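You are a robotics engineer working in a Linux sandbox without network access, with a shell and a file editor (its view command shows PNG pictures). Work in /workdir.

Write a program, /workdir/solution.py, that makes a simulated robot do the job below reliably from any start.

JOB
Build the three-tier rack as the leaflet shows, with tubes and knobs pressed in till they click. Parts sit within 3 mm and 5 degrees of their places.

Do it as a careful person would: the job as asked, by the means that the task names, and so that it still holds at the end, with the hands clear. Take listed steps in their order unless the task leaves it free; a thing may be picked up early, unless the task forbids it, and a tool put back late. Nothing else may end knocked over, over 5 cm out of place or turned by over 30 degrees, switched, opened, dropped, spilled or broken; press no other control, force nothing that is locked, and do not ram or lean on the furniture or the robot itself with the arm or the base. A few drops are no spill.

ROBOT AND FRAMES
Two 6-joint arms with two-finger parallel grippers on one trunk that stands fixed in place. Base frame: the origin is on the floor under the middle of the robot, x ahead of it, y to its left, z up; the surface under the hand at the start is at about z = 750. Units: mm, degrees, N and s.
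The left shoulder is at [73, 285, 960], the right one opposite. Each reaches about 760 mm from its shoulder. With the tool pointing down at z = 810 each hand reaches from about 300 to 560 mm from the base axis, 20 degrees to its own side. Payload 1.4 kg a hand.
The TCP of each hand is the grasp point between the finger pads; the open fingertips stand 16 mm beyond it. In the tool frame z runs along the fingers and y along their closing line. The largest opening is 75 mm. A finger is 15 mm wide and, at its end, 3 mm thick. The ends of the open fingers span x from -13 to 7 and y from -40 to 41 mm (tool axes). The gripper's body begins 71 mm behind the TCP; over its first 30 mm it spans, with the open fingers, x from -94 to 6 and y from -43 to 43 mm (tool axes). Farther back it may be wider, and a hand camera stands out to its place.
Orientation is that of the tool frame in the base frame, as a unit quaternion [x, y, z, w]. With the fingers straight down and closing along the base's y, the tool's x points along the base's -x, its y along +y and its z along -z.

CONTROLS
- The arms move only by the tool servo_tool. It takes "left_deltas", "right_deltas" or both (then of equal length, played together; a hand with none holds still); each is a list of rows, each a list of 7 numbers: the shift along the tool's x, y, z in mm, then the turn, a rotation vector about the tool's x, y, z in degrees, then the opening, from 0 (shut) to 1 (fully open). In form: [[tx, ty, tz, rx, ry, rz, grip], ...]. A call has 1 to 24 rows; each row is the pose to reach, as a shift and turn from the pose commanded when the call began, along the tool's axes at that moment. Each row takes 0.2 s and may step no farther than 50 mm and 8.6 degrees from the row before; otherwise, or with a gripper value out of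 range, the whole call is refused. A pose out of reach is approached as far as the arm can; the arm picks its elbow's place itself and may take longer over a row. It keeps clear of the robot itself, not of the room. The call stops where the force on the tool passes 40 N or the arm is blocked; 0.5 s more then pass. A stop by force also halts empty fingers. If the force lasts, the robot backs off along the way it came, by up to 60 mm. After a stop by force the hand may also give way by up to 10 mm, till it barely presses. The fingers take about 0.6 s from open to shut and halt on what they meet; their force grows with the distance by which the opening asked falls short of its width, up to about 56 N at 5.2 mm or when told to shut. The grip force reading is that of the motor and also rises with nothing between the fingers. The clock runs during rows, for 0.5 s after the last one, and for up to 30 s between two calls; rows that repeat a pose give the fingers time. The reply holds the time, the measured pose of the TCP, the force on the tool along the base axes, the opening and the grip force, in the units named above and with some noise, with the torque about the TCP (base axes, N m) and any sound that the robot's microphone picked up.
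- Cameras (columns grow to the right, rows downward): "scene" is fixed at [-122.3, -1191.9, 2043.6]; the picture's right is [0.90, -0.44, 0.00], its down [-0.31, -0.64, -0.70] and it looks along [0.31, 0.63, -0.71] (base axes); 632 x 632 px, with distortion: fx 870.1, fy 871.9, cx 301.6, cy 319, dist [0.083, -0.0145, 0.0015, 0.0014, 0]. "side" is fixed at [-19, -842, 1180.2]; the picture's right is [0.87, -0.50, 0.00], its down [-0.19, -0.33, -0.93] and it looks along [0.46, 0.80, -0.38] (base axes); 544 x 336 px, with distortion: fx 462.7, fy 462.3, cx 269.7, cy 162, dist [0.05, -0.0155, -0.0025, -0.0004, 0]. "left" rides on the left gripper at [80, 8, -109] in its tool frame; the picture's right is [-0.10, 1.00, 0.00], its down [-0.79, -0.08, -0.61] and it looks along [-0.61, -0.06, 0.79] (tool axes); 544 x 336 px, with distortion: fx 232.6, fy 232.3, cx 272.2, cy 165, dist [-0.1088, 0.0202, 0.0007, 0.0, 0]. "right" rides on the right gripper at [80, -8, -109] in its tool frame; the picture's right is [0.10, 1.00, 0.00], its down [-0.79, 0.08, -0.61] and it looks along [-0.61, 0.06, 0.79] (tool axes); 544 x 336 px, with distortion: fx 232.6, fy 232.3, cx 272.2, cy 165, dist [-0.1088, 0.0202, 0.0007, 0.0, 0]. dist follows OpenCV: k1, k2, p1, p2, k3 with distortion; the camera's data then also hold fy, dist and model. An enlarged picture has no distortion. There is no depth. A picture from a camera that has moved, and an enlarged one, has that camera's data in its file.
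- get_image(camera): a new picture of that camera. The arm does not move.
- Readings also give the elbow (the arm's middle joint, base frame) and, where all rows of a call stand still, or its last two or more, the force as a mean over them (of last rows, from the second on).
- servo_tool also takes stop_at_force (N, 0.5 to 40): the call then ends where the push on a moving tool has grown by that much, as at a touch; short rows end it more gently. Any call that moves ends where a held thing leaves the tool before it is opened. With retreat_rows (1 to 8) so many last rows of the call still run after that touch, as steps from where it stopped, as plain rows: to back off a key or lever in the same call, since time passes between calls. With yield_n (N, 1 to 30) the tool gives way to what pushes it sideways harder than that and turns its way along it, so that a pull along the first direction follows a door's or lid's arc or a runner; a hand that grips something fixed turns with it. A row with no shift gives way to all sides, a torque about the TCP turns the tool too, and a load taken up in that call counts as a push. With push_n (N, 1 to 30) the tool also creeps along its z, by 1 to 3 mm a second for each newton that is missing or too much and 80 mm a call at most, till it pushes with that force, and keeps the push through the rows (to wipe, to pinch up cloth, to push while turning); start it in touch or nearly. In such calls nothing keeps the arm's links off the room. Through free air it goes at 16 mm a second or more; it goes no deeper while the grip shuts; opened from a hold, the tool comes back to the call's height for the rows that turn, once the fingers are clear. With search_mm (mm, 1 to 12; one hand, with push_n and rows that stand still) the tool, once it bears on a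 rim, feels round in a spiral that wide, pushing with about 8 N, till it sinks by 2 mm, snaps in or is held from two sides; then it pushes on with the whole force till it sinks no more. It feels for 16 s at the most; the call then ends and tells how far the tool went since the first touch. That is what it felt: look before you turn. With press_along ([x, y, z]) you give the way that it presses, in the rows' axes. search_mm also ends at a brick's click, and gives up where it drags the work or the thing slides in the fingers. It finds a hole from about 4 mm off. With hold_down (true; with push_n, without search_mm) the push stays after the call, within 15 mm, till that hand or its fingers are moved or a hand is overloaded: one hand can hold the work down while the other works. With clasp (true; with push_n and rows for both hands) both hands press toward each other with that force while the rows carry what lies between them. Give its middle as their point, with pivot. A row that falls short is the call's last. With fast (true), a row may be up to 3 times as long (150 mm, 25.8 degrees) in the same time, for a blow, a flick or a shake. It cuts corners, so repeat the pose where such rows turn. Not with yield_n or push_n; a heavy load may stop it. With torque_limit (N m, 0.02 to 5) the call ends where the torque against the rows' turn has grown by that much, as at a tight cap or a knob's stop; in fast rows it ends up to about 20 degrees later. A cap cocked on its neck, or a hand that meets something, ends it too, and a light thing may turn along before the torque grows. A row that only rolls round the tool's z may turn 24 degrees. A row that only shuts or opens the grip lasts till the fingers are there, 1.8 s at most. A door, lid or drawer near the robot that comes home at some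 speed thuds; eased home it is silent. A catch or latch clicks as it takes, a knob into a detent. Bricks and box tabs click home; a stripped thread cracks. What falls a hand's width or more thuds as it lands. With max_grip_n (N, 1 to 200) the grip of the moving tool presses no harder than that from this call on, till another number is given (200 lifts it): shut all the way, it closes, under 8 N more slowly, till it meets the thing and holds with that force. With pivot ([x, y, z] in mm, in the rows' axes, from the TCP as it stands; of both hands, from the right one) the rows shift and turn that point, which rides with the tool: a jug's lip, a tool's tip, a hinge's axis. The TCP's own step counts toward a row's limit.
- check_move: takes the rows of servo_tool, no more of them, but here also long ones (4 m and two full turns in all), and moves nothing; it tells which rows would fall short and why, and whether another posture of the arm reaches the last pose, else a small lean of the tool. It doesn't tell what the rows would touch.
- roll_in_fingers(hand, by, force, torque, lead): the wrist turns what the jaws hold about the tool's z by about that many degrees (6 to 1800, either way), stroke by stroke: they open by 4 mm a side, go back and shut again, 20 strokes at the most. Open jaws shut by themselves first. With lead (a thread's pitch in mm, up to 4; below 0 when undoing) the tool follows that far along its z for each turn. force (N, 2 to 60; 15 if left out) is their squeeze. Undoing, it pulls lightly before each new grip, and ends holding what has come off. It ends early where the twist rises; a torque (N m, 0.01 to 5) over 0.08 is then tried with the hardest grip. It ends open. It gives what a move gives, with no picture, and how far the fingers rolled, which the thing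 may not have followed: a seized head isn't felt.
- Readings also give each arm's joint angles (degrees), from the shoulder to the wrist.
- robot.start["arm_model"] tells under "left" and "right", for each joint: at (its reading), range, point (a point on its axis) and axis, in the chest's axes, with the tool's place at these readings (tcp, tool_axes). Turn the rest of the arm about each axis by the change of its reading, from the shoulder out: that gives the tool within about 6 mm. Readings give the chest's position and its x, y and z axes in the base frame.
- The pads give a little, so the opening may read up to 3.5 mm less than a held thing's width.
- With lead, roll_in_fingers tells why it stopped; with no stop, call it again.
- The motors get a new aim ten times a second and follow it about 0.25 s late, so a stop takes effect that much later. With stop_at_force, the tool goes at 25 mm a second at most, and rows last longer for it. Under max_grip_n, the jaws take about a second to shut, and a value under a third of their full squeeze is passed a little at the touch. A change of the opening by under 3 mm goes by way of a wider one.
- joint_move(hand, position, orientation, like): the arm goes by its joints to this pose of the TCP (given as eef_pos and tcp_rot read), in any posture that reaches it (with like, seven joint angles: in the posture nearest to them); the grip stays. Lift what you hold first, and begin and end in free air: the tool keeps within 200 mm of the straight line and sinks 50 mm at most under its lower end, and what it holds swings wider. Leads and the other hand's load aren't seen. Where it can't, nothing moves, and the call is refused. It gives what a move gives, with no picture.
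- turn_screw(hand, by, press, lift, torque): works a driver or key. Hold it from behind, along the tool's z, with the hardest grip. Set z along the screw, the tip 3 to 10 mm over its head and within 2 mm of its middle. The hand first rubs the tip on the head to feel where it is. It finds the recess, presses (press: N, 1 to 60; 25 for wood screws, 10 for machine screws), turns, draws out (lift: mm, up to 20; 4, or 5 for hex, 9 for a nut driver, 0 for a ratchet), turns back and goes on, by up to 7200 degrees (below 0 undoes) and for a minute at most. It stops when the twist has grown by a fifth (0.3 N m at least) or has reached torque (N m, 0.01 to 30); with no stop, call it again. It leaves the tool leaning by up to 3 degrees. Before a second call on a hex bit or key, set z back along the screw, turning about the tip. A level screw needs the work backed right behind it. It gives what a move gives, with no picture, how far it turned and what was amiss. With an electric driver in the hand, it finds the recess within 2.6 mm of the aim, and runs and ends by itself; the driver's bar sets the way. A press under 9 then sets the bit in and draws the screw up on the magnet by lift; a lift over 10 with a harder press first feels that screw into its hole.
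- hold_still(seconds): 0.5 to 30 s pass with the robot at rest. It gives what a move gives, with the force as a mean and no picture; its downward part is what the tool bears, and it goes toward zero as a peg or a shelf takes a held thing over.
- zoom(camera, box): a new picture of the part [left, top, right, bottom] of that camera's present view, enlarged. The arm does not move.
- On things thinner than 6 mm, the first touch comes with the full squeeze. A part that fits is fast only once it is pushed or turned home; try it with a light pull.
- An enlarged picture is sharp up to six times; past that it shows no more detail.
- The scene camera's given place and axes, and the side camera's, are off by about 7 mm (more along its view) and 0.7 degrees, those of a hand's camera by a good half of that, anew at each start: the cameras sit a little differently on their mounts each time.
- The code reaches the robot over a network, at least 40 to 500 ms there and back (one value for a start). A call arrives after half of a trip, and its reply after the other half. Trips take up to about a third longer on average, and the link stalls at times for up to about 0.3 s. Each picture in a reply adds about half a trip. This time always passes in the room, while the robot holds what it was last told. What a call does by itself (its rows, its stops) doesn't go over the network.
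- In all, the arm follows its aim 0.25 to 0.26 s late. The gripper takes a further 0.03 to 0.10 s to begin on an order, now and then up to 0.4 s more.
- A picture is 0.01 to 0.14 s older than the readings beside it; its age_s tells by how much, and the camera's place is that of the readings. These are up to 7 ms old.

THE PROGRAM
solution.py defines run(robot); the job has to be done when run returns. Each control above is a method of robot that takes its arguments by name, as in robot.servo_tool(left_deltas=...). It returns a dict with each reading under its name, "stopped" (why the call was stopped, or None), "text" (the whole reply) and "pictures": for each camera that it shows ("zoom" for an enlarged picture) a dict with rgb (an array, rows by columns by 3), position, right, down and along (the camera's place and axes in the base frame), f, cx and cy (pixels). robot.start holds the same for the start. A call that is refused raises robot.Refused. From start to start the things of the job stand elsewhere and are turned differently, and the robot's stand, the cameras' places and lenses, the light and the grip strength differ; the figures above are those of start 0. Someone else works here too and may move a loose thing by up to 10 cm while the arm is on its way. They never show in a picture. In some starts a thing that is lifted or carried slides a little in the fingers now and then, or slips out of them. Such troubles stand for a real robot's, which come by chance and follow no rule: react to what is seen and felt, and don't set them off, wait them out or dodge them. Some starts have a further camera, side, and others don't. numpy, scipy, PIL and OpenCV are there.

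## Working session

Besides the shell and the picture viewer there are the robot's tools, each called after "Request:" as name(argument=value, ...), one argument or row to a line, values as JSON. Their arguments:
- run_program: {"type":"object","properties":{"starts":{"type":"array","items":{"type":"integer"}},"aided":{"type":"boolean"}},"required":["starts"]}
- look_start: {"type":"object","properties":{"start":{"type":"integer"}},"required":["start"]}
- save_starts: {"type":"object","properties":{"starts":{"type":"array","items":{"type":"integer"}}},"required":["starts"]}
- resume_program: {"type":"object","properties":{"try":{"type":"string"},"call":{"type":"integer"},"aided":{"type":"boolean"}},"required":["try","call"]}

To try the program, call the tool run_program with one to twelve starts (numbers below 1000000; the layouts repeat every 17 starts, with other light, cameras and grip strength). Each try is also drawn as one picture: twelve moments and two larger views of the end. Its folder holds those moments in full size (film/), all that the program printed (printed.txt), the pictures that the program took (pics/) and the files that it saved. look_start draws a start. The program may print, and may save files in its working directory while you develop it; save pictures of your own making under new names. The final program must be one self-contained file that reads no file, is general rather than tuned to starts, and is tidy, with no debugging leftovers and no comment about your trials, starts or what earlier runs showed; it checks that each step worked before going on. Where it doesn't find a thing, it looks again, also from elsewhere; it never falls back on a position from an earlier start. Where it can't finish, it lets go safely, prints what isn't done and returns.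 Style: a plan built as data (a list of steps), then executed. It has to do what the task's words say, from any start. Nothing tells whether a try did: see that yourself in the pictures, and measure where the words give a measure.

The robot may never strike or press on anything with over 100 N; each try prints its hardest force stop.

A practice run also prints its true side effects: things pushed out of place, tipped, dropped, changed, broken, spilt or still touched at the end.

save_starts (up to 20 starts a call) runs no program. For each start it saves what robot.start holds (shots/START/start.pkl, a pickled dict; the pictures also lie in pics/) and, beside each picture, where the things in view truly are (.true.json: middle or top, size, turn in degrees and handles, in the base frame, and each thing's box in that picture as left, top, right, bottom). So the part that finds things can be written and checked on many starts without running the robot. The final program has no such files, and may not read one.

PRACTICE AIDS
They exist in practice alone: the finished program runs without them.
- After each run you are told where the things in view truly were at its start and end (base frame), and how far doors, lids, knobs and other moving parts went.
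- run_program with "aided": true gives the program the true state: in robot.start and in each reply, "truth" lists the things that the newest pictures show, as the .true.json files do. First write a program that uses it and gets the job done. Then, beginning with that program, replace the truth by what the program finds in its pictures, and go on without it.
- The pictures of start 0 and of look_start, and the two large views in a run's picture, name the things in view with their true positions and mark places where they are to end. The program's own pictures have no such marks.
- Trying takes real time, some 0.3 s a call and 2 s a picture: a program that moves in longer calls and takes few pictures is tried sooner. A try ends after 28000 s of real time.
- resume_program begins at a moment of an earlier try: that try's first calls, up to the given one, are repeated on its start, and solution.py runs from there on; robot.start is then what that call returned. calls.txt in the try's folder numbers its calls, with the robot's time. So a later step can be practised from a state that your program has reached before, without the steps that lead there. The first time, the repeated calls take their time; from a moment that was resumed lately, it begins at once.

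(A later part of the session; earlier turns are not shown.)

```bash
cd /workdir; cat src/h_plan.py
```

```text
# ---------------------------------------------------------------- choosing grasps, places and viewpoints

HOVER = 65.0        # height from which a part is measured, and to which it is lifted
APPROACH = 25.0     # gap at which a part arrives over its seat
HANDY, AWKWARD, LOST_CAUSE = 6.0, 9.0, 30.0     # costs of a move

Option = namedtuple("Option", "cost part arm grasp goal regrip", defaults=[None])   # regrip: the grasp to change to at the goal


class Goal(namedtuple("Goal", "pose tray")):
    """Where a part is to go: a pose in the frame of a tray, or on the bare table if there is no tray."""

    def world(self):
        return self.tray.world() @ self.pose if self.tray else self.pose

    def over(self, kind, gap, aside=0.0):
        """The pose of a part whose entry points are this far over their place."""
        return self.world() @ move(-aside, 0, kind.depth + gap)

    def arrival(self, kind):
        return self.over(kind, APPROACH, 1.8 * kind.aside) if self.tray else move(z=HOVER) @ self.pose

    def end(self, kind):
        """Its pose, and the shift from there to where a part arrives."""
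        return self.world(), np.rint(self.arrival(kind) - self.world())[:3, 3]


def by_cost(options):
    return min(filter(None, options), key=lambda option: option.cost, default=None)


def cheapest(choices, surcharge):
    """The best of (cost, ...) choices once a surcharge is added, which is only worked out for the promising ones."""
    best = (math.inf,)
    for cost, *rest in sorted(choices, key=lambda choice: choice[0]):
        if cost >= best[0]:
            break
        cost += surcharge(*rest)
        if cost < best[0]:
            best = (cost, *rest)
    return best if best[0] < math.inf else None


def remembered(function):
    """Spare a function of (arm, tool pose, numbers) from working the same case twice."""
    results = {}

    def recall(arm, tool, *numbers):
        key = (arm, np.rint(tool * 50).astype(int).tobytes(), numbers)
        if key not in results:
            results[key] = function(arm, tool, *numbers)
        return results[key]
    return recall


class Planner:
    """Weighs the ways to move one part by how strained the arm is and how crowded the hand."""

    def __init__(self, part, room):
        self.part, self.room = part, room._replace(floor=TABLE + (-6 if part.fall else 8))
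        self.effort, self.crowding = remembered(self.effort), remembered(self.crowding)

    def effort(self, arm, tool, *lift):
        worst = strain(arm.reach(tool)) if tool[2, 2] < -0.6 else math.inf
        for shift in {lift, (0, 0, lift[2])} if worst < math.inf else ():
            worst = max(worst, strain(arm.reach(move(*shift) @ tool)))
        return worst if worst == math.inf else worst + excess(tool[0, 3], 600, 60) + 3 * arm.setbacks_near(tool)

    def crowding(self, arm, tool, opening, *lift):
        gap = math.inf
        for share in (0, 1 / 3, 1):
            q = arm.reach(move(*np.multiply(lift, share)) @ tool)
            gap = min(gap, -1 if q is None else self.room.clearance(arm, q, opening))
            if gap < 1.5:
                return math.inf
        return excess(14, gap, 5)

    def holds(self, arms):
        """The pairs (arm, grasp) that have the part, or can take it where it is."""
        part = self.part
        holds = [(arm, arm.hold()) for arm in arms if arm.held is part]
        grasps = lying_grasps(part.attitude()) if part.fall else part.kind.grasps
        return holds or self.able(arms, grasps, [Goal(part.world(), None)])

    def able(self, arms, grasps, goals):
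        """The pairs (arm, grasp) that reach one of the goals."""
        ends = [goal.end(self.part.kind) for goal in goals]
        return [(arm, grasp) for arm, grasp in itertools.product(arms, grasps)
                if any(self.effort(arm, pose @ grasp.pose, *lift) < math.inf for pose, lift in ends)]

    def best(self, holds, start, goals, roughly=False):
        """The best option from a start (None if the part is in hand) to one of the goals, or None."""
        ends, choices = [(goal, *goal.end(self.part.kind)) for goal in goals], []
        for arm, grasp in holds:
            cost = grasp.cost + (0 if start is None else self.effort(arm, start @ grasp.pose, 0, 0, HOVER))
            if cost < math.inf:
                choices += [(cost + self.effort(arm, pose @ grasp.pose, *lift), arm, grasp, goal, pose, lift)
                            for goal, pose, lift in ends]

        def surcharge(arm, grasp, _, pose, lift):
            cost = 0 if start is None else self.crowding(arm, start @ grasp.pose, grasp.opening, 0, 0, HOVER)
            return cost if cost == math.inf else cost + self.crowding(arm, pose @ grasp.pose, grasp.release, *lift)

        best = cheapest(choices, (lambda *_: 0) if roughly else surcharge)
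        return best and Option(best[0], self.part, *best[1:4])

    def direct(self, arms, goals):
        """The best way straight to one of the goals, with the part as it stands or as it is held."""
        return self.best(self.holds(arms), self.start(), goals)

    def start(self):
        return None if self.part.parent else self.part.world()

    def detour(self, arms, places, later, goals, fall=None):
        """The best way to stand or lay it at one of these places, counting in how the later planner gets on to the goals."""
        kind, start = self.part.kind, self.start()
        holds = [(arm, grasp) for arm, grasp in self.holds(arms)
                 if start is None or self.crowding(arm, start @ grasp.pose, grasp.opening, 0, 0, HOVER) < math.inf]
        later_holds = later.able(arms, lying_grasps(fall) if fall else kind.grasps, goals)
        twins = kind.twins()

        def weigh(rest, roughly=False):
            option = self.best(holds, start, [Goal(rest @ twin, None) for twin in twins], roughly)
            onward = option and later.best(later_holds, rest, goals, roughly)
            return option and option._replace(cost=option.cost / 2 + (onward.cost if onward else LOST_CAUSE))

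        rests = [move(*place) @ posture for place in places for posture in kind.postures(30, fall)]
        rough = [(option.cost, i) for i, rest in enumerate(rests) if (option := weigh(rest, True))]
        best = None
        for cost, i in sorted(rough)[:60]:
            if best is None or cost < best.cost - 0.5:
                best = by_cost([best, weigh(rests[i])])
        return best

    def regrip(self, arms, places, goals):
        """The best way to stand it between the fingers at one of these places, and to take it there at another lean."""
        kind, options = self.part.kind, []
        for rest in table_goals(kind, places):
            if down := self.direct(arms, [rest]):
                holds = [(down.arm, grasp) for grasp in kind.grasps if grasp.pose[:3, 1] @ down.grasp.pose[:3, 1] > 0]
                if onward := self.best(holds, rest.pose, goals):
                    options.append(down._replace(cost=down.cost / 2 + onward.cost, regrip=onward.grasp))
        return by_cost(options)


def rack_cloud(site, knobs=True):
    """Points all over the rack as it will stand."""
    trays = [apply(site @ move(z=tier * TIER), tray.shape.cloud) for tier, tray in enumerate(TRAYS)]
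    pegs = [apply(site @ move(z=tier * TIER) @ seat, kind.shape.cloud)
            for tier, kind in enumerate([TUBE, TUBE] + [KNOB] * knobs) for seat in kind.seats]
    return np.vstack(trays + pegs)


def seat_goals(kind, tray, taken=()):
    """For each free seat the goals that fill it. Pegs begin far from the right arm; cups near it, where only it reaches."""
    free = [seat for seat in kind.seats if all(norm(seat[:3, 3] - part.pose[:3, 3]) > 10 for part in taken)]
    free.sort(key=lambda seat: norm((tray.world() @ seat)[:2, 3] - arm_base(-1)[:2]), reverse=kind is not CUP)
    return [[Goal(seat @ twin, tray) for twin in kind.twins()] for seat in free]


def table_goals(kind, places):
    return [Goal(move(*place) @ move(z=kind.stand) @ rz(angle), None) for place in places for angle in range(0, 360, 30)]


def goals_as_held(part, places):
    """Poses on the table in which the part is left as the fingers happen to hold it."""
    pose = pointing(0, 20) @ part.pose
    height = max(28, -apply(pose, part.shape.corners)[:, 2].min())
    return [Goal(move(*place) @ move(z=height) @ rz(angle) @ pose, None) for place in places for angle in range(0, 360, 30)]


def top_tray(site):
    return Node(site @ move(z=2 * TIER), None)


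def choose_site(bench, tray):
    """The place for the green tray: on bare table, broadside to the right arm, in reach of both and clear of other parts."""
    sites = [move(*place) @ rz(yaw) for place in grid((250, 441), (-150, 221), 10, TABLE + GREEN.stand)
             for yaw in range(0, 180, 15)]
    sites = np.array([tray.world()] + sites)
    posts, outline = (np.einsum("sij,pj->spi", sites, np.c_[points, np.zeros(len(points)), np.ones(len(points))])
                      for points in (POSTS, list(itertools.product(np.linspace(-90, 90, 9), (-48, 0, 48)))))
    bare = bench.bare_around(outline).min(1)
    cost = excess(28, bare, 8) + 50 * (bare < 14) + excess(235, posts[..., 0].min(1), 10) + 1.0 * (np.arange(len(sites)) > 0)
    rays = sites[:, :2, 3] - arm_base(-1)[:2]
    cost += excess(np.arcsin(np.abs((rays * sites[:, :2, 0]).sum(1)) / norm(rays)) / RAD, 10, 14)
    for arm, unit in zip(bench.arms, (50, 28)):
        cost += excess(norm(posts[..., :2] - arm_base(arm.side)[:2]).max(1), 460, unit)
    for part in bench.parts:
        if part is not tray:
            rays = apply(part.world(), part.shape.corners[::max(1, len(part.shape.corners) // 30)]) - sites[:, None, :3, 3]
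            local = np.einsum("spi,sij->spj", rays, sites[:, :3, :2])
            gap = norm(np.maximum(np.abs(local) - [97, 55], 0)).min(1)
            cost += np.minimum(excess(60, gap, 25), 1.5) if part.kind in (CUP, KNOB) else excess(70, gap, 22)
    empty = Room(np.zeros((0, 3)), TABLE, [], None)
    dividers = [Planner(part, empty) for part in bench.parts if part.kind is DIVIDER]

    def surcharge(site):
        """The top tier is the farthest reach."""
        cup = Planner(Part(CUP, site), empty._replace(cloud=rack_cloud(site)))
        cups = [cup.best(cup.able(bench.arms, CUP.grasps, goals), None, goals) for goals in seat_goals(CUP, top_tray(site))]
        divider = by_cost(planner.direct(bench.arms, *seat_goals(DIVIDER, top_tray(site))) for planner in dividers)
        return max(divider.cost if divider else AWKWARD, *(option.cost if option else 2 * LOST_CAUSE for option in cups)) / 2

    return cheapest([(cost[i], sites[i]) for i in np.argsort(cost)[:200]], surcharge)[1]


def free_places(bench, part, cloud):
    """Places on the bare table with room for a part, well apart from each other, the roomiest first."""
    places = grid((230, 621), (-450, 600), 15, TABLE)
    size = norm(part.shape.corners[:, :2] - part.shape.middle[:2]).max()
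    places = places[bench.bare_around(places) > size + 8]
    gaps = KDTree(cloud[:, :2]).query(places[:, :2])[0] - size
    chosen = []
    for i in np.argsort(-np.minimum(gaps, 70) + np.abs(places[:, :2] - (400, 0)) @ (0.1, 0.05)):
        if gaps[i] > 20 and all(norm(places[i] - place) > 45 for place in chosen):
            chosen.append(places[i])
    return chosen


def viewpoint(bench, watcher, worker, postures, points, screens):
    """A posture from which the watcher sees these points across the worker's own line of sight, or None."""
    target, eye = points.mean(0), (worker.hand.pose @ worker.mount)[:3, 3]
    heading = bearing(target - arm_base(watcher.side))
    room = bench.room()._replace(bystander=np.vstack([spheres for q in postures for spheres in arm_spheres(worker.side, q)]))
    screens = screens + worker.solids()
    choices = []
    for turn, lean, aside, over in itertools.product(range(-80, 81, 20), range(-14, 59, 12), (0, -20, 20, -38, 38), (20, 6)):
        axes, sight = pointing(heading + turn, lean), (watcher.mount @ rx(over) @ ry(aside))[:3, 2]
        ray = apply(axes, sight)
        across = angle_between(ray * [1, 1, 0], (target - eye) * [1, 1, 0])
        cost = ((across - 90) / 35) ** 2 + abs(aside) / 50 + ((angle_between(ray, -UP) - 52) / 16) ** 2 + (20 - over) / 30
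        for distance in (220, 260, 300, 350, 410):
            q = watcher.reach(move(*(target - apply(axes, watcher.mount[:3, 3] + distance * sight))) @ axes)
            if strain(q) < 5:
                choices.append((cost + 0.5 * strain(q) + distance / 80 + norm(q - watcher.aim) / 150, q))

    def surcharge(q):
        if room.clearance(watcher, q, watcher.opening) < 25:
            return math.inf
        tool = watcher.pose_at(q)
        own = [(solid, tool @ pose) for solid, pose in gripper_solids(watcher.opening)[:5]]
        unseen = ~watcher.lens.covers(watcher.lens.pixels(apply(inv(tool @ watcher.mount), points)), 12)
        return 8 * (unseen | hidden(points, (tool @ watcher.mount)[:3, 3], screens + own, -3)).mean()

    best = cheapest(choices, surcharge)
```

```bash
cd /workdir; cat src/i_fitting.py src/j_job.py
```

```text
# ---------------------------------------------------------------- putting a part into its seat

PRESS_FORCES = (7, 11, 15, 19, 24, 29)
DITHER = [(0, 0), (0, 0), (-0.6, 0), (1.2, 0), (-0.6, 0.6), (0, -1.2)]


class Fitting:
    """One go at seating the part in an arm's hand, with the other hand's camera watching from the side if it can."""

    def __init__(self, bench, arm, goal):
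        self.bench, self.arm, self.goal = bench, arm, goal
        self.part, self.kind = arm.held, arm.held.kind
        self.eyes, self.aim = [arm], np.zeros(2)

    def tool(self, gap, aside=0.0):
        """The tool's pose that has the entry points this far over where they are aimed."""
        return self.goal.over(self.kind, gap, aside) @ move(*self.aim) @ inv(self.part.pose)

    def watch(self):
        """Measure the part against its seat. Gives how far each entry point is from where it has to end."""
        bench, part, kind, tray = self.bench, self.part, self.kind, self.goal.tray
        pegs = [p for p in bench.parts if p.parent is tray and p.kind is TUBE and kind in TRAYS]
        around = apply(self.goal.world(), kind.entry[:, None] + box(*[(-28, 28)] * 3)).reshape(-1, 3)
        views = [bench.view(arm, np.vstack([part.corners(10), around])) for arm in self.eyes]
        if not bench.fit(views, [part], pegs or [tray], helpers=[tray] * bool(pegs)):
            raise Trouble(f"the {kind.name} and its seat are not both to be seen")
        for arm in self.eyes:
            arm.trust_look()
        return apply(inv(self.goal.world()) @ part.world(), kind.entry) - kind.entry

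    def arrive(self):
        bench, arm, kind, watcher = self.bench, self.arm, self.kind, self.bench.other(self.arm)
        bench.travel(arm, arm.joints(self.goal.arrival(kind) @ inv(self.part.pose)))
        arm.check_hold()
        points = np.vstack([apply(self.goal.over(kind, gap), kind.entry) for gap in (0, 6, 14, 25)])
        screens = solids_of(p for p in bench.parts if p not in (self.part, self.goal.tray) and not (kind in TRAYS and p.seat))
        watcher.forget_look()
        place = viewpoint(bench, watcher, arm, [arm.q, arm.joints(self.tool(-kind.depth))], points, screens)
        if place is None:
            bench.park(watcher)
        else:
            bench.travel(watcher, place)
            self.eyes = bench.arms
        try:
            self.watch()
        except Trouble:
            bench.find_rack(bench.other(arm) if place is not None else arm, self.goal.tray)
            raise

    def line_up(self):
        """Bring the entry points just over their place, correcting by sight. Gives their height."""
        kind = self.kind
        for tries in range(5):
            self.arm.run_up(self.tool(10 if kind.aside else 4, kind.aside))
            error = self.watch()
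            if (np.abs(error[:, :2] + [kind.aside, 0] - self.aim) < (0.8 + 0.15 * tries) * kind.leeway).all():
                break
        return error[:, 2].mean()

    def move_in(self):
        """Bring a part that was lined up beside its seat in sideways, till it leans on the tray."""
        for gap, beyond in ((13, 2), (16, 4), (20, 6)):
            self.arm.slide(self.tool(gap, self.kind.aside / 2), self.tool(gap, -beyond), pace=3)
            if self.watch()[:, 0].min() > -self.kind.leeway[0]:
                return
        raise Trouble(f"the {self.kind.name} does not get to the tray")

    def enter(self):
        """Lower it gently. Where it rests on an edge instead, aim the other way next time."""
        arm, kind = self.arm, self.kind
        for dither in DITHER:
            self.aim = np.clip(self.aim + dither, -2, 2)
            height, probe = self.line_up(), min(12, 0.55 * kind.depth)
            arm.heard = False
            if kind.aside:
                self.move_in()
                arm.slide(self.tool(-probe, -1.5), pace=3)
            else:
                arm.sink(-self.goal.world()[:3, 2], height - kind.depth + probe)
            with contextlib.suppress(Trouble):  # a tray that tips under the part isn't recognised
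                error = self.watch()
                if error[:, 2].max() < kind.depth - 2.5 and np.abs(error[:, :2]).max() < 3.5:
                    return
                self.aim -= 0.6 * error[:, :2].mean(0)
            arm.slide(self.tool(6), pace=5)
        raise Trouble(f"the {kind.name} does not go in")

    def press(self):
        """Push ever harder till the click is heard, and say whether it was."""
        arm, kind = self.arm, self.kind
        arm.slide(self.tool(-kind.depth), pace=4)
        for force in PRESS_FORCES:
            if arm.heard or (self.tool(-kind.depth) - arm.hand.pose)[2, 3] > 4:
                break
            arm.push(-force * self.goal.world()[:3, 2], apply(self.part.world(), kind.entry[0]))
        arm.relax()
        return arm.heard

    def press_home(self):
        """Without a click the fingertips may have come down on the post, so it is gripped higher for a second try."""
        arm = self.arm
        if self.press():
            return
        self.watch()
        arm.let_go()
        arm.slide(move(z=3.5) @ self.part.world() @ arm.grasp.pose, pace=3)
        arm.settle(1.0)
        if not arm.take(self.part, arm.grasp):
            raise Trouble(f"the fingers did not close on the {self.kind.name}")
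        self.watch()
        if not self.press():
            raise Trouble(f"the {self.kind.name} did not click")

    def lower_home(self):
        """Lower it all the way; where it is free to be off to one side, lift it a little and centre it."""
        kind = self.kind
        for tries in range(4):
            self.arm.slide(self.tool(-kind.depth - 2), pace=4)
            error = self.watch()
            height, sideways = error[:, 2].max(), error[:, 1].mean()
            if kind.aside and abs(sideways) > 1.2 + 0.2 * tries and tries < 3:
                self.aim[1] -= 0.7 * sideways
                self.arm.slide(self.tool(4 - kind.depth), pace=3)
            elif height < 2 + tries:
                return
        raise Trouble(f"the {kind.name} does not go all the way in")

    def verify(self):
        """Measure the part once it has been let go. If it is not in its place it counts as loose."""
        part = self.part
        part.set_seated(self.goal)
        part.cov = spread(1.5, 1.5, 1.5, 1.5, 1.5, 1.5)
        try:
            self.watch()
            change = offset(*(pose @ move(*part.shape.middle) for pose in (part.pose, self.goal.pose)))
            if not part.kind.clicks and (norm(change[:3]) > 2.6 or norm(change[3:]) > 4.5):
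                raise Trouble(f"the {part.kind.name} does not sit in its place")
        except Trouble:
            if not part.kind.clicks:
                part.set_loose(part.world())
                raise

    def run(self):
        with self.arm.heading_for(self.goal.world() @ inv(self.part.pose)):
            self.arrive()
            self.enter()
            (self.press_home if self.kind.clicks else self.lower_home)()
        self.arm.let_go()
        self.arm.rise(45)
        self.verify()


# ---------------------------------------------------------------- the job

ROUNDS, TROUBLES = 16, 7    # for one step


class Builder(Bench):
    def __init__(self, robot):
        super().__init__(robot)
        self.site, self.trays, self.refusal = None, [], robot.Refused

    def loose(self, kind):
        return [part for part in self.parts if part.kind is kind and part.parent is None and part.seat is None]

    def holder(self):
        return next((arm for arm in self.arms if arm.held), None)

    # ---- deciding

    def planner(self, part, foresee=False):
        """A planner for a part on the bench as it is, or as it will be once the rack stands."""
        if not foresee:
            return Planner(part, self.room([part]))
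        room = self.room([p for p in self.parts if p is part or p.kind not in (CUP, KNOB)])
        return Planner(part, room._replace(cloud=np.vstack([room.cloud, rack_cloud(self.site, part.kind is CUP)])))

    def detour(self, planner, later, goals):
        """The best way to stand a part where it is handier, or else to turn a fallen one to where it can be righted."""
        part = planner.part
        places = free_places(self, part, np.vstack([planner.room.cloud, later.room.cloud]))
        if part.kind is DIVIDER:
            block_is_empty = self.block is not None and not self.loose(TUBE)
            return planner.regrip(self.arms, places + [self.block] * block_is_empty, goals)
        stands = part.kind is not TUBE
        option = planner.detour(self.arms, places, later, goals) if stands else None
        if option is None and part.fall:
            goals = table_goals(part.kind, places[:4]) if stands else goals
            return planner.detour(self.arms, places, planner, goals, part.kind.eased(part.fall))
        return option

    def choose(self, parts, seats):
        """The best way to fill one of the seats with one of the parts, or else to put a part where it is handier."""
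        planners = [self.planner(part) for part in sorted(parts, key=lambda p: norm(p.middle() - self.site[:3, 3]))[:4]]
        best = by_cost(option._replace(cost=option.cost + 2 * rank + 0.3 * order)
                       for rank, goals in enumerate(seats) for order, planner in enumerate(planners)
                       if (option := planner.direct(self.arms, goals)))
        for planner in planners:
            if best is None or best.cost > AWKWARD:
                option = self.detour(planner, planner, sum(seats, []))
                best = by_cost([best, option and option._replace(cost=option.cost + 5)])
        if best is None:
            for part in parts:
                if part.parent is None and part.kind is not GREEN:
                    self.lose(part)
            raise Trouble(f"there is no way to take a {parts[0].kind.name} to its place")
        return best

    def at_hand(self, kind):
        """The parts of a kind to go on with: the one in hand, or else the loose ones."""
        if arm := self.holder():
            if arm.held.kind is kind:
                return [arm.held]
            self.put_away(arm)
        if not self.loose(kind):
            self.search([kind])
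        for part in self.loose(kind):
            if part.doubtful:
                self.examine(part)
        if not self.loose(kind):
            self.phantoms = []
            raise Trouble(f"no {kind.name} is to be seen")
        return self.loose(kind)

    def astray(self, part):
        """Whether a loose part has ended up on the rack or in it."""
        x, y, _ = np.abs(apply(inv(self.site), part.middle()))
        return x < 115 and y < 55

    def spare_one(self, dividers):
        """All but the divider that best allows the far reach to the top tray."""
        goals, = seat_goals(DIVIDER, top_tray(self.site))
        best = by_cost(self.planner(part).direct(self.arms, goals) for part in dividers)
        return [part for part in dividers if best is None or part is not best.part]

    # ---- taking and letting go

    def pick(self, option):
        """Measure the part from above and take it. Says whether it was still where the option assumed."""
        arm, part, grasp = option.arm, option.part, option.grasp

        def tool(height=0.0):
            return move(z=height) @ part.world() @ grasp.pose

        def stayed(expected, shift):
            change = offset(tool(), expected)
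            return norm(change[:3]) < shift and norm(change[3:]) < 7

        expected = tool()
        with arm.heading_for(expected):
            self.travel(arm, arm.joints(tool(HOVER)))
            arm.set_grip(grasp.opening)
            if self.locate(arm, part) is not part or not stayed(expected, 12):
                return False
            arm.trust_look()
            expected = tool()
            arm.slide(tool(HOVER - 15), tool(22))
            arm.settle(2.0)
            arm.slide(tool(), pace=6)
            arm.settle(1.5)
            seen = self.fit([self.view(arm, part.corners(12))], [part])
            if not (stayed(expected, 5) if seen else arm.setbacks_near(expected)):
                part.doubtful = bool(part.fall)
                arm.rise(HOVER)
                raise Trouble(f"the {part.kind.name} is not between the fingers")
            self.lift(arm, part, grasp)
        return True

    def lift(self, arm, part, grasp):
        """Shut the fingers on a part, raise it, and measure how it sits in them."""
        taken = arm.take(part, grasp)
        arm.rise(HOVER)
        if not taken:
            self.lose(part)
            self.phantoms.append(part)
            raise Trouble(f"the fingers did not close on the {part.kind.name}")
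        arm.check_hold()
        self.fit([self.view(arm, part.corners(12))], [part])

    def set_down(self, arm, goal, regrip=None):
        """Stand the part in hand on the table and measure it there, or take it up again at once with another grasp."""
        part = arm.held

        def tool(height):
            return move(z=height) @ goal.pose @ inv(part.pose)

        with arm.heading_for(tool(0)):
            self.travel(arm, arm.joints(tool(HOVER)))
            arm.check_hold()
            self.fit([self.view(arm, part.corners(12))], [part])
            arm.slide(tool(HOVER - 15), tool(12))
            arm.settle(1.5)
            arm.slide(tool(-4), pace=4)
        arm.let_go()
        if regrip:
            arm.slide(part.world() @ regrip.pose, pace=5)
            arm.settle(1.5)
            self.lift(arm, part, regrip)
        else:
            arm.rise(HOVER)
            self.locate(arm, part)

    def put_away(self, arm):
        """Stand the part in hand at any free place, or else lay it there."""
        part, kind, planner = arm.held, arm.held.kind, self.planner(arm.held)
        places = free_places(self, part, planner.room.cloud)
        option = planner.direct([arm], table_goals(kind, places)) or planner.direct([arm], goals_as_held(part, places))
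        if option is None:
            raise Trouble(f"there is no place to put the {kind.name} down")
        self.set_down(arm, option.goal)

    def carry_out(self, option):
        """Take the part, unless it is in hand, and put it where the option says. Says whether it is now seated."""
        if option.arm.held or self.pick(option):
            if option.goal.tray:
                Fitting(self, option.arm, option.goal).run()
                return True
            self.set_down(option.arm, option.goal, option.regrip)
        return False

    # ---- the actions of the plan; each makes one move at most and says whether its step is done

    def clear_site(self, step):
        """Move the parts of a kind out from where the rack is to stand."""
        footprint = KDTree(rack_cloud(self.site)[:, :2])
        for part in self.at_hand(step.kind):
            if part.parent or footprint.query(apply(part.world(), part.shape.cloud)[:, :2])[0].min() < 22:
                goals = sum(seat_goals(step.kind, top_tray(self.site)), [])
                option = self.detour(self.planner(part), self.planner(part, foresee=True), goals)
                if option is None:
                    raise Trouble(f"a {part.kind.name} is in the way and cannot be moved")
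                return self.carry_out(option)
        return True

    def found_rack(self, step):
        """Stand the green tray level at the site."""
        tray, = self.at_hand(step.kind)
        pose = tray.world()
        turn = min(angle_between(pose[:3, 0], sign * self.site[:3, 0]) for sign in (1, -1))
        if tray.parent or norm(pose[:3, 3] - self.site[:3, 3]) > 14 or turn > 8 or angle_between(pose[:3, 2], UP) > 2.5:
            return self.carry_out(self.choose([tray], [[Goal(self.site @ twin, None) for twin in GREEN.twins()]]))
        tray.seat, tray.drift = Goal(pose, None), RACK_DRIFT
        self.site, self.trays = pose, [tray]
        return True

    def lay_ready(self, step):
        """While there is still room, put the parts of a kind where each can go straight to its seat on the top tray."""
        seats = seat_goals(step.kind, top_tray(self.site))
        planners = {part: self.planner(part, foresee=True) for part in self.at_hand(step.kind)}
        for goals in seats[:len(planners)]:
            best = None if self.holder() else by_cost(planner.direct(self.arms, goals) for planner in planners.values())
            if best is None or best.cost > HANDY:
                option = by_cost(self.detour(self.planner(part), planner, goals) for part, planner in planners.items())
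                if option and (self.holder() or option.cost < (best.cost - 2 if best else LOST_CAUSE)):
                    return self.carry_out(option)
            if best:
                del planners[best.part]
        return not self.holder()

    def fill_seat(self, step):
        """Put one more part of a kind into its seat."""
        tray = self.trays[step.tier]
        seats = seat_goals(step.kind, tray, [part for part in self.parts if part.parent is tray])
        self.site, parts = self.trays[0].world(), self.at_hand(step.kind)
        parts = [part for part in parts if self.astray(part)] or parts
        option = self.choose(self.spare_one(parts) if step.kind is DIVIDER and len(parts) > 1 else parts, seats)
        seated = self.carry_out(option)
        if seated and step.kind in TRAYS:
            self.trays.append(option.part)
        return seated

    # ---- running the plan

    def prepare(self):
        self.calibrate()
        self.survey()
        self.site = choose_site(self, self.at_hand(GREEN)[0])

    def perform(self, step):
        """Repeat a step's action till it is done, backing off after any trouble."""
        troubles = 0
        for _ in range(ROUNDS):
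            try:
                self.back_off()
                if getattr(self, step.action)(step):
                    return
            except (Trouble, self.refusal) as trouble:
                troubles += 1
                print("Starting over:", trouble)
                if troubles == TROUBLES:
                    break
        if step.needed:
            raise Trouble(f"the {step.kind.name} did not get to its place")

    def back_off(self):
        """Get the hands into free air, and look for whatever has been lost."""
        for arm in self.arms:
            if arm.held and not arm.holds():
                self.lose(arm.held)
                arm.held = None
                arm.set_grip(arm.grasp.opening)
            if self.room([arm.held]).clearance(arm, arm.q, arm.opening, arm.load()) < 8:
                arm.relax()
                arm.rise(55)
        if self.lost and not self.holder():
            kinds, self.lost = [part.kind for part in self.lost], []
            self.search(kinds)

    def finish(self):
        """Put down whatever is still in hand, and take the hands away."""
        for _ in range(3):
            try:
                self.back_off()
                if arm := self.holder():
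                    self.put_away(arm)
                for arm in self.arms:
                    self.park(arm)
                return
            except (Trouble, self.refusal) as trouble:
                print("Clearing the hands again:", trouble)


def run(robot):
    builder, to_do = Builder(robot), list(PLAN)
    try:
        builder.prepare()
        while to_do:
            builder.perform(to_do[0])
            del to_do[0]
    except (Trouble, robot.Refused) as trouble:
        print("Giving up:", trouble)
    builder.finish()
    missing = [f"{step.kind.name} (tier {step.tier + 1})" for step in to_do if step.needed]
    print("Not in place: " + ", ".join(missing) if missing else "The rack is built.")
```

```bash
cd /workdir; cat src/e_arm.py src/z_dev.py
```

```text
# ---------------------------------------------------------------- moving an arm

FULL_OPENING = 75.0
STIFFNESS = np.array([80, 80, 80, 10, 10, 10.0])          # N m / rad
FRICTION_LAG = np.array([0.27, 0.7, 0.4, 0.5, 0.43, 0.33])  # degrees by which a moving joint trails its command
RUN_UP = np.array([1.0, 1.5, 1.2, 1.4, 1.4, 1.4])
MOST_TRIM = 2.0
JOINT_DOUBT = spread(0.2, 0.1, 0.1, 0.15, 0.15, 0.15)
BIAS_DOUBT = np.array([0.6, 0.5, 0.6, 2.8, 2.8, 2.8])
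FOOTING_DOUBT = np.array([2.0, 2.0, 2.0, 0.4, 0.5, 0.01])
SQUARE = np.array([0, 27, 112, 41, 90, 0.0])    # straight ahead, fingers down


def footing_rates(side):
    """The wrist's bias turns the tool but hardly shifts it in the square posture: the whole arm is shifted to make up for it."""
    return -jacobian(side, SQUARE)[:3] * [0, 0, 0, 1, 1, 1]


def camera_pose(picture):
    left, _, right = np.linalg.svd(np.array([picture["right"], picture["down"], picture["along"]]).T)
    return make_pose(left @ right, picture["position"])


class Arm:
    """One arm. Joint angles and poses are the true ones; bias is what the readings lack."""

    def __init__(self, robot, name):
        self.robot, self.name, self.side = robot, name, 1 if name == "left" else -1
        self.bias, self.calibrated = np.zeros(6), False
        self.footing = np.eye(4)                # how the arm's base is off
        self.correction = np.eye(4)             # that, and what the last look found amiss in this posture
        self.way, self.trim = np.ones(6), np.zeros(6)
        self.hand, self.held, self.grasp, self.heard = Node(np.eye(4), None), None, None, False
        self.grip, self.balance, self.setbacks = FULL_OPENING, None, []
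        picture = robot.start["pictures"].get(name) or robot.get_image(camera=name)["pictures"][name]
        self.lens = Lens(picture)
        self.read(robot.start)
        self.nominal_mount = self.mount = inv(self.hand.pose) @ camera_pose(picture)
        self.aim, self.command = self.q, None

    # ---- readings

    def read(self, reply):
        """Take the joint angles from a reply; its pose of the tool makes them finer."""
        angles = np.delete(np.array(reply[self.name + "_joint angles"], float), 2)
        pose = make_pose(Rotation.from_quat(reply[self.name + "_tcp_rot"]).as_matrix(), reply[self.name + "_eef_pos"])
        rates = jacobian(self.side, angles)
        weighted = rates.T / np.array([0.1, 0.1, 0.1, 0.05, 0.05, 0.05]) ** 2
        error = offset(pose, forward(self.side, angles))
        self.opening = float(reply[self.name + "_opening"])
        self.note(angles + np.linalg.solve(weighted @ rates + np.eye(6) / 0.035 ** 2, weighted @ error))

    def note(self, reading):
        self.reading, self.q = reading, reading + self.bias
        rates, doubt = jacobian(self.side, self.q), JOINT_DOUBT
        if not self.calibrated:
            rates[:3] += footing_rates(self.side)
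            doubt = spread(*BIAS_DOUBT + 0.3)
        self.hand.pose = self.pose_at(self.q)
        self.hand.cov = rates @ doubt @ rates.T + spread(1.2, 1.2, 1.2, 0.2, 0.2, 0.2)

    def pose_at(self, q):
        return self.correction @ forward(self.side, q)

    def reach(self, pose):
        return inverse(self.side, inv(self.correction) @ pose)

    def joints(self, pose):
        q = self.reach(pose)
        if q is None or joint_room(q - self.bias) < 0:
            raise Trouble(f"the {self.name} hand cannot reach that far")
        return q

    def trust_look(self):
        self.correction = self.hand.pose @ inv(forward(self.side, self.q))

    def forget_look(self):
        self.correction, self.trim = self.footing, np.zeros(6)
        self.note(self.reading)

    @contextlib.contextmanager
    def heading_for(self, pose):
        """Note a pose of the tool at which, or on the way to which, something goes wrong."""
        self.forget_look()
        try:
            yield
        except Trouble:
            self.setbacks.append(pose)
            raise

    def setbacks_near(self, pose):
        return sum(norm(change[:3]) < 25 and norm(change[3:]) < 25 for other in self.setbacks for change in [offset(other, pose)])

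    def solids(self):
        return [(solid, self.hand.pose @ pose) for solid, pose in gripper_solids(self.opening)]

    def photograph(self, points=None):
        """A picture of the whole view, or enlarged on these points."""
        if points is None:
            picture = self.robot.get_image(camera=self.name)["pictures"][self.name]
        else:
            size = self.lens.size
            pixels = np.clip(self.lens.pixels(apply(inv(self.hand.pose @ self.mount), points)), 0, size)
            half = size / 2 * np.clip((np.ptp(pixels, axis=0) / size).max(), 1 / 5.5, 0.9)
            middle = np.clip((pixels.min(0) + pixels.max(0)) / 2, half, size - half)
            frame = [int(round(v)) for v in (*(middle - half), *(middle + half))]
            picture = self.robot.zoom(camera=self.name, box=frame)["pictures"]["zoom"]
        reading = inverse(self.side, camera_pose(picture) @ inv(self.nominal_mount))
        self.note(self.reading if reading is None else reading)
        return picture

    # ---- commands

    def take_command(self):
        """Give the arm an absolute command where it stands, so that the next rows start from a known pose."""
        self.command, self.aim = self.reading, self.q
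        pose = forward(self.side, self.command)
        with contextlib.suppress(self.robot.Refused):
            self.read(self.robot.joint_move(hand=self.name, position=pose[:3, 3].tolist(),
                                            orientation=Rotation.from_matrix(pose[:3, :3]).as_quat().tolist(),
                                            like=np.insert(self.command, 2, 0).tolist()))

    def give(self, q, force, point):
        """How far the joints give when the tool exerts this force at this point."""
        wrench = np.r_[force, np.cross(point - self.pose_at(q)[:3, 3], force) * RAD]
        return jacobian(self.side, q).T @ wrench / (1000 * STIFFNESS * RAD ** 2)

    def command_for(self, q):
        command = q - self.bias + FRICTION_LAG * self.way + self.trim
        if self.held:
            middle = apply(self.pose_at(q) @ self.held.pose, self.held.shape.middle)
            command += self.give(q, self.held.kind.weight * UP, middle)
        return command

    def send(self, commands):
        """Play joint commands, one a row, as calls of servo_tool."""
        if self.command is None:
            self.take_command()
        commands = list(commands)
        while commands:
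            base, rows, last = inv(forward(self.side, self.command)), [], self.command
            while commands and len(rows) < 24:
                row = offset(base @ forward(self.side, commands[0]), np.eye(4))
                step = row - (rows[-1] if rows else 0)
                if norm(row[3:]) > 120:
                    break
                if norm(step[:3]) > 48 or norm(step[3:]) > 8.2:
                    commands.insert(0, (last + commands[0]) / 2)
                else:
                    rows.append(row)
                    last = commands.pop(0)
            if not rows:
                commands.insert(0, (last + commands[0]) / 2)
                continue
            grip = min(1.0, self.grip / FULL_OPENING)
            reply = self.robot.servo_tool(**{self.name + "_deltas": [[*row.tolist(), grip] for row in rows]})
            self.command = last
            self.read(reply)
            self.heard |= "snap" in str(reply.get("heard"))
            short = "out of reach" in reply["text"]
            if reply["stopped"] or short and norm((forward(self.side, last) - forward(self.side, self.reading))[:3, 3]) > 12:
                self.command, self.aim, self.trim = None, self.q, np.zeros(6)
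                raise Trouble(reply["stopped"] or f"the {self.name} arm cannot follow")
            if short:
                self.take_command()

    def follow(self, path, pace=40.0, hold=0):
        """Go through joint postures at about pace mm a row, easing in and out, and ahead of the joints' friction."""
        path = np.array([self.aim, *path])
        lengths = [max(norm(d[:3]) / pace, norm(d[3:]) / min(7, pace / 2), 1e-6)
                   for a, b in zip(path, path[1:]) for d in [jacobian(self.side, (a + b) / 2) @ (b - a)]]
        marks = np.r_[0, np.cumsum(lengths)]
        count = math.ceil(marks[-1]) + (2 if marks[-1] > 1.5 else 0)
        speeds = np.minimum(np.minimum(np.arange(1, count + 1) / 2, np.arange(count, 0, -1) / 3), 1)
        commands, turned_at = [], path[0].copy()
        for mark in np.cumsum(speeds) / speeds.sum() * marks[-1]:
            q = np.array([np.interp(mark, marks, column) for column in path.T])
            turned_at = np.where((q - turned_at) * self.way > 0, q, turned_at)
            self.way = np.where((q - turned_at) * self.way < -0.12, -self.way, self.way)
            commands.append(self.command_for(q))
        self.send(commands + commands[-1:] * hold)
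        self.aim = path[-1]

    def line(self, start, end):
        change = offset(end, start)
        count = math.ceil(max(norm(change[:3]) / 15, norm(change[3:]) / 4, 1e-6))
        return [self.joints(nudge(start, change * k / count)) for k in range(1, count + 1)]

    def slide(self, *poses, pace=12.0):
        """Go to each pose in a straight line."""
        poses = [self.pose_at(self.aim), *poses]
        self.follow([q for a, b in zip(poses, poses[1:]) for q in self.line(a, b)], pace)

    def miss(self):
        """From where the tool is to where it was sent."""
        return offset(self.pose_at(self.aim), self.hand.pose)

    def settle(self, tolerance):
        """Work off what friction and sag have left."""
        for _ in range(3):
            if norm(self.miss()[:3]) < tolerance:
                return
            if norm(self.miss()[:3]) > 10:
                raise Trouble(f"something holds the {self.name} hand back")
            error = self.aim - self.q
            off = np.abs(error) > 0.1
            same = np.sign(error) == self.way
            self.trim = np.clip(self.trim + off * np.where(same, 1, 0.3) * error, -MOST_TRIM, MOST_TRIM)
            self.way = np.where(off, np.sign(error), self.way)
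            self.send([self.command_for(self.aim)] * 2)

    def run_up(self, pose, rise=12.0):
        """Come to a pose from above, each joint always from the same side, which makes friction repeat."""
        q = self.joints(pose)
        back = self.joints(move(z=rise) @ pose) - q
        back[[0, 4, 5]] = -1e-3
        start = q + np.sign(back) * np.maximum(np.abs(back), RUN_UP * min(1, rise / 12))
        here = self.pose_at(self.aim)
        self.follow([self.joints(move(z=max(0, pose[2, 3] + rise / 2 - here[2, 3])) @ here), start, start], 14)
        self.follow([q], 5)
        self.trim = np.clip(self.trim + 0.7 * np.clip(self.aim - self.q, -1.5, 1.5), -MOST_TRIM, MOST_TRIM)

    def sink(self, direction, depth):
        """Go on from a run-up by this shift, with no joint starting or turning back for any other reason."""
        pose = self.pose_at(self.q)
        steps = [self.joints(move(*direction * d) @ pose) - self.q for d in np.linspace(0, depth, math.ceil(depth / 2.5) + 1)[1:]]
        self.aim = self.aim + steps[-1]
        self.send([self.command + step for step in steps])

    def push(self, force, point):
        """Press at a point where the tool stands, winding up each joint by just what it will give."""
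        command = self.reading + self.give(self.q, force, point)
        self.send(np.linspace(self.command, command, 5)[[1, 2, 3, 4, 4]])

    def relax(self):
        """Stay where the tool is and take the force off."""
        self.aim = self.q
        self.send([self.reading] if self.command is None else np.linspace(self.command, self.reading, 4)[1:])

    def rise(self, height):
        """Go straight up by this much, or as far as the arm can."""
        start = self.pose_at(self.aim)
        for z in np.arange(height, 0, -5):
            q = self.reach(move(z=z) @ start)
            if q is not None and joint_room(q - self.bias) > 1:
                return self.slide(move(z=z) @ start)

    # ---- holding

    def set_grip(self, opening):
        self.grip = opening
        if self.command is None:
            self.take_command()
        self.send([self.command] * 2)

    def take(self, part, grasp):
        """Shut the fingers on a part. Says whether they met something of its width."""
        tool, self.grasp = part.world() @ grasp.pose, grasp
        self.set_grip(0)
        if not self.holds():
            self.set_grip(grasp.opening)
            return False
        slip = offset(inv(tool) @ self.hand.pose, np.eye(4)) * [1, 0, 1, 0, 1, 0]
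        part.set_held(self.hand, inv(grasp.pose @ nudge(np.eye(4), slip)))
        self.held = part
        self.relax()
        return True

    def holds(self):
        return 0.35 * self.grasp.width < self.opening < self.grasp.width + 2.5

    def check_hold(self):
        if not self.holds():
            raise Trouble(f"the {self.held.kind.name} slipped out of the fingers")

    def hold(self):
        """The grasp as it is now."""
        return self.grasp._replace(pose=inv(self.held.pose))

    def load(self):
        return self.held and (self.held.shape, self.held.pose)

    def let_go(self):
        self.relax()
        part, self.held = self.held, None
        part.set_loose(part.world())
        self.set_grip(self.grasp.release)


# ================================================================ DEV ONLY
import pickle as _pk, time as _tm, os as _os, traceback as _tb, sys as _sys
np.set_printoptions(precision=1, suppress=True, linewidth=170, sign=' ')
class _D: log=None; n=0; calls=0; t=0; fits=0; truth={}; save=True; pics=[]
def L(*a):
    if _D.log is None:_D.log=open('log.txt','w')
    print(f'[{_D.calls} {_D.t:.0f}s]',*a,file=_D.log,flush=True)
class _Rec:
    keep=True
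    def __init__(s,r):s._r=r;s.start=r.start;s.Refused=r.Refused;s._f=open('rec.pkl' if s.keep else '/dev/null','wb');s._keep('start',{},r.start)
    def _keep(s,name,kw,rep):
        _D.t=rep.get('time_s',_D.t);d=dict(rep);d.pop('text',None)
        d['pictures']={k:{**p,'rgb':cv2.imencode('.png',p['rgb'])[1]} for k,p in (rep.get('pictures') or {}).items() if k in('left','right','zoom')}
        _pk.dump((name,kw,d),s._f);s._f.flush()
        for t in rep.get('truth') or []:_D.truth.setdefault(t['name'],[]).append(t)
    def __getattr__(s,name):
        def f(**kw):
            rep=getattr(s._r,name)(**kw);_D.calls+=1;s._keep(name,kw,rep)
            for k in rep:
                if 'leant' in k:L('LEANT',k);print(k)
            if rep.get('stopped') or rep.get('heard'):L(name,'STOP',rep.get('stopped'),'HEARD',rep.get('heard'))
            return rep
        return f
def draw_fit(f,name):
    ims=[]
    for v in f.views:
        im=(255*(np.clip(v.image[:,:,::-1],0,255)/255)**.6).astype(np.uint8).copy()
        for t in f.traces:
            if t.view is v:
                e=t.rows@f.step;w=t.window(.6);pl,st=t.match(e,w/2)
                for u,ok in zip(t.pixels+t.normals*e[:,None],(abs(pl-e)<w)&(st>.4)):cv2.circle(im,tuple(np.round(u*16).astype(int)),12,(0,255,0) if ok else (0,0,255),-1,cv2.LINE_AA,4)
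        ims.append(cv2.resize(im,(544,336)))
    cv2.imwrite(name,np.hstack(ims),[cv2.IMWRITE_JPEG_QUALITY,85])
_Fit=Fit.__init__
def _fit(s,views,parts,scenery=(),rank=0):
    t=_tm.process_time();_Fit(s,views,parts,scenery,rank);_D.fits+=1
    nm=lambda p:getattr(getattr(p,'kind',None),'name','fingers').split()[0]
    if views[0].lens.distortion is None or nm(parts[0])=='fingers':
        L(f'  fit{_D.fits} r{rank} {_tm.process_time()-t:.2f}s s{s.surprise():.1f}',*[f'{nm(p)} {s.quality(p):.2f}'+str([f"{a:.2f}/{len(t.points)}" for t,a in s.shares.items() if t.part is p]).replace("'","") for p in parts],parts[0].world()[:3,3],f'col {colour_share(views[0],parts[0]):.2f}' if hasattr(parts[0],'kind') else '')
        if _D.save:draw_fit(s,f'f{_D.fits:03d}.jpg')
Fit.__init__=_fit
_sb=Bench.solve_bias
def _solve(s,sights,tray):
    w=_sb(s,sights,tray);L('bias',*[np.r_[a.bias,offset(a.footing@move(*arm_base(a.side)),move(*arm_base(a.side)))[:5]].round(1).tolist() for a in s.arms],w,tray.pose[:3,3]);return w
Bench.solve_bias=_solve
def show_parts(b):
    for p in b.parts:
        T=p.world();L('part',p.kind.name,p.middle(),f'yaw {bearing(T[:3,0]):.1f} tilt {angle_between(T[:3,2],UP):.1f} bottom {p.bottom():.1f}')
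def _wrap(cls,name,after=None,before=None):
    f=getattr(cls,name)
    def g(s,*a,**k):
        if before:before(s,*a,**k)
        r=f(s,*a,**k)
        if after:after(s,r,*a,**k)
        return r
    setattr(cls,name,g)
def _tool(T):
    return f'{T[:3,3]} hd {bearing(-T[:3,0]+T[:3,2]*1e-3):.0f} lean {angle_between(T[:3,2],-UP):.0f}'
def _opt(o):
    return f'{o.part.kind.name} at {o.part.middle()} {o.arm.name} cost {o.cost:.1f} pick {_tool(o.part.world()@o.grasp.pose)} place {_tool(o.goal.world()@o.grasp.pose)} {"seat" if o.goal.tray else "TABLE"}'
_wrap(Builder,'pick',lambda s,r,o:L('picked',r,f'open {o.arm.opening:.1f}','inhand',offset(inv(o.part.pose),o.grasp.pose) if r else ''),lambda s,o:L('PICK',_opt(o)))
_wrap(Fitting,'watch',lambda s,r:L('watch',len(s.eyes),str(r).replace('\n',''),'rot',offset(inv(s.goal.world())@s.part.world(),np.eye(4))[3:],'miss',s.arm.miss()[:3],'inhand',offset(inv(s.part.pose),s.arm.grasp.pose) if s.arm.held else '','aim',s.aim))
_wrap(Arm,'push',lambda s,r,f,p:L('push',f,s.hand.pose[:3,3],s.heard))
_wrap(Arm,'set_grip',lambda s,r,o:L('grip',s.name,o,f'{s.opening:.1f}','miss',s.miss()))
_wrap(Bench,'travel',lambda s,r,a,q:L('travel',a.name,_tool(a.hand.pose),'miss',a.miss()[:3]))
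_wrap(Bench,'examine',lambda s,r,p:L('EXAMINED',p.kind.name,p.middle(),f'axis {bearing(p.pose[:3,2]):.0f} tilt {angle_between(p.pose[:3,2],UP):.0f}',p in s.parts))
def _surveyed(s,r):
    show_parts(s);L('missing',{k.name:s.missing(k) for k in KINDS if s.missing(k)})
_wrap(Bench,'survey',_surveyed)
def draw_map(s,name):
    im=cv2.cvtColor((60+np.clip(s.space,0,40)*2+80*(s.space>0)).astype(np.uint8),cv2.COLOR_GRAY2BGR);im=cv2.resize(im,None,fx=3,fy=3,interpolation=0)
    for c,col in [(s.fixtures,(0,120,200)),(rack_cloud(s.site)[::5],(255,0,0))]+[(apply(p.world(),p.shape.cloud),(0,0,255)) for p in s.parts]:
        for u in ((c[:,:2]-[BENCH[0][0],BENCH[1][0]])*3/MAP_CELL+1).astype(int):cv2.circle(im,tuple(u),0,col)
    cv2.imwrite(name,im.transpose(1,0,2)[::-1,::-1])
class _P(_pk.Pickler):
    def persistent_id(s,o):
        if isinstance(o,Kind):return 'K'+o.name
        if isinstance(o,Shape):return 'S'+[k.name for k in KINDS if k.shape is o][0]
        if isinstance(o,_Rec):return 'R'
        if isinstance(o,type) and issubclass(o,Exception):return 'CTrouble'
        if isinstance(o,type) and o.__module__==__name__:return 'C'+o.__name__
class _U(_pk.Unpickler):
    def persistent_load(s,i):
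        if i=='R':return s.robot
        if i[0]=='C':return globals()[i[1:]]
        k=[k for k in KINDS if k.name==i[1:]][0];return k if i[0]=='K' else k.shape
def load_state(path,robot=None):
    u=_U(open(path,'rb'));u.robot=robot;return u.load()
def _save(s,n):
    _P(open(f'state_{_D.calls:04d}.pkl','wb')).dump((n,_D.calls,s))
def _act(name):
    f=getattr(Builder,name)
    def act(s,step):
        _save(s,_D.n)
        try:return f(s,step)
        except Trouble as e:L('TROUBLE',repr(e),'|'.join(f.name for f in _tb.extract_tb(e.__traceback__)[1:] if f.name not in('g','f')));raise
    setattr(Builder,name,act)
for _n in {s.action for s in PLAN}:_act(_n)
_perform=Builder.perform
def _per(s,step):
    if _D.n<0:draw_map(s,'map.png');L('site',s.site[:3,3],bearing(s.site[:3,0]));_D.n=0
    L('======== STEP',_D.n,step.action,step.kind.name,step.tier)
    _perform(s,step)
    _D.n+=1
    if _D.n>=_D.stop:raise SystemExit
Builder.perform=_per
_run=run
def run(robot):
    t=_tm.process_time();R=_Rec(robot);_D.n=-1
    cfg={};exec(open('/workdir/dev.cfg').read(),cfg);_D.stop=cfg.get('stop',99)
    if cfg.get('exp'):
        g=dict(globals());exec(open(cfg['exp']).read(),g);return g['exp'](R)
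    if cfg.get('peek'):
        for c in ('left','right'):robot.get_image(camera=c)
        for c,bx in cfg['peek'].items():robot.zoom(camera=c,box=bx)
        return
    try:
        if robot.start['time_s']>0:
            import glob
            best=None
            for path in cfg['resume']:
                st=load_state(path,R)
                d=sum(norm(np.delete(np.array(robot.start[a.name+'_joint angles']),2)-a.reading) for a in st[2].arms) if 'left_joint angles' in robot.start else 0
                if best is None or d<best[0]:best=(d,st,path)
            _D.n,_D.calls,b=best[1];L('resume',best[2],best[0])
            for step in PLAN[_D.n:]:b.perform(step)
            b.finish()
        else:_run(R)
    except SystemExit:pass
    except Exception:L(_tb.format_exc());print(_tb.format_exc()[-400:])
    import resource;print(f'step {_D.n} calls {_D.calls} sim {_D.t:.0f}s cpu {_tm.process_time()-t:.0f}s mem {resource.getrusage(0).ru_maxrss//1024}')
```

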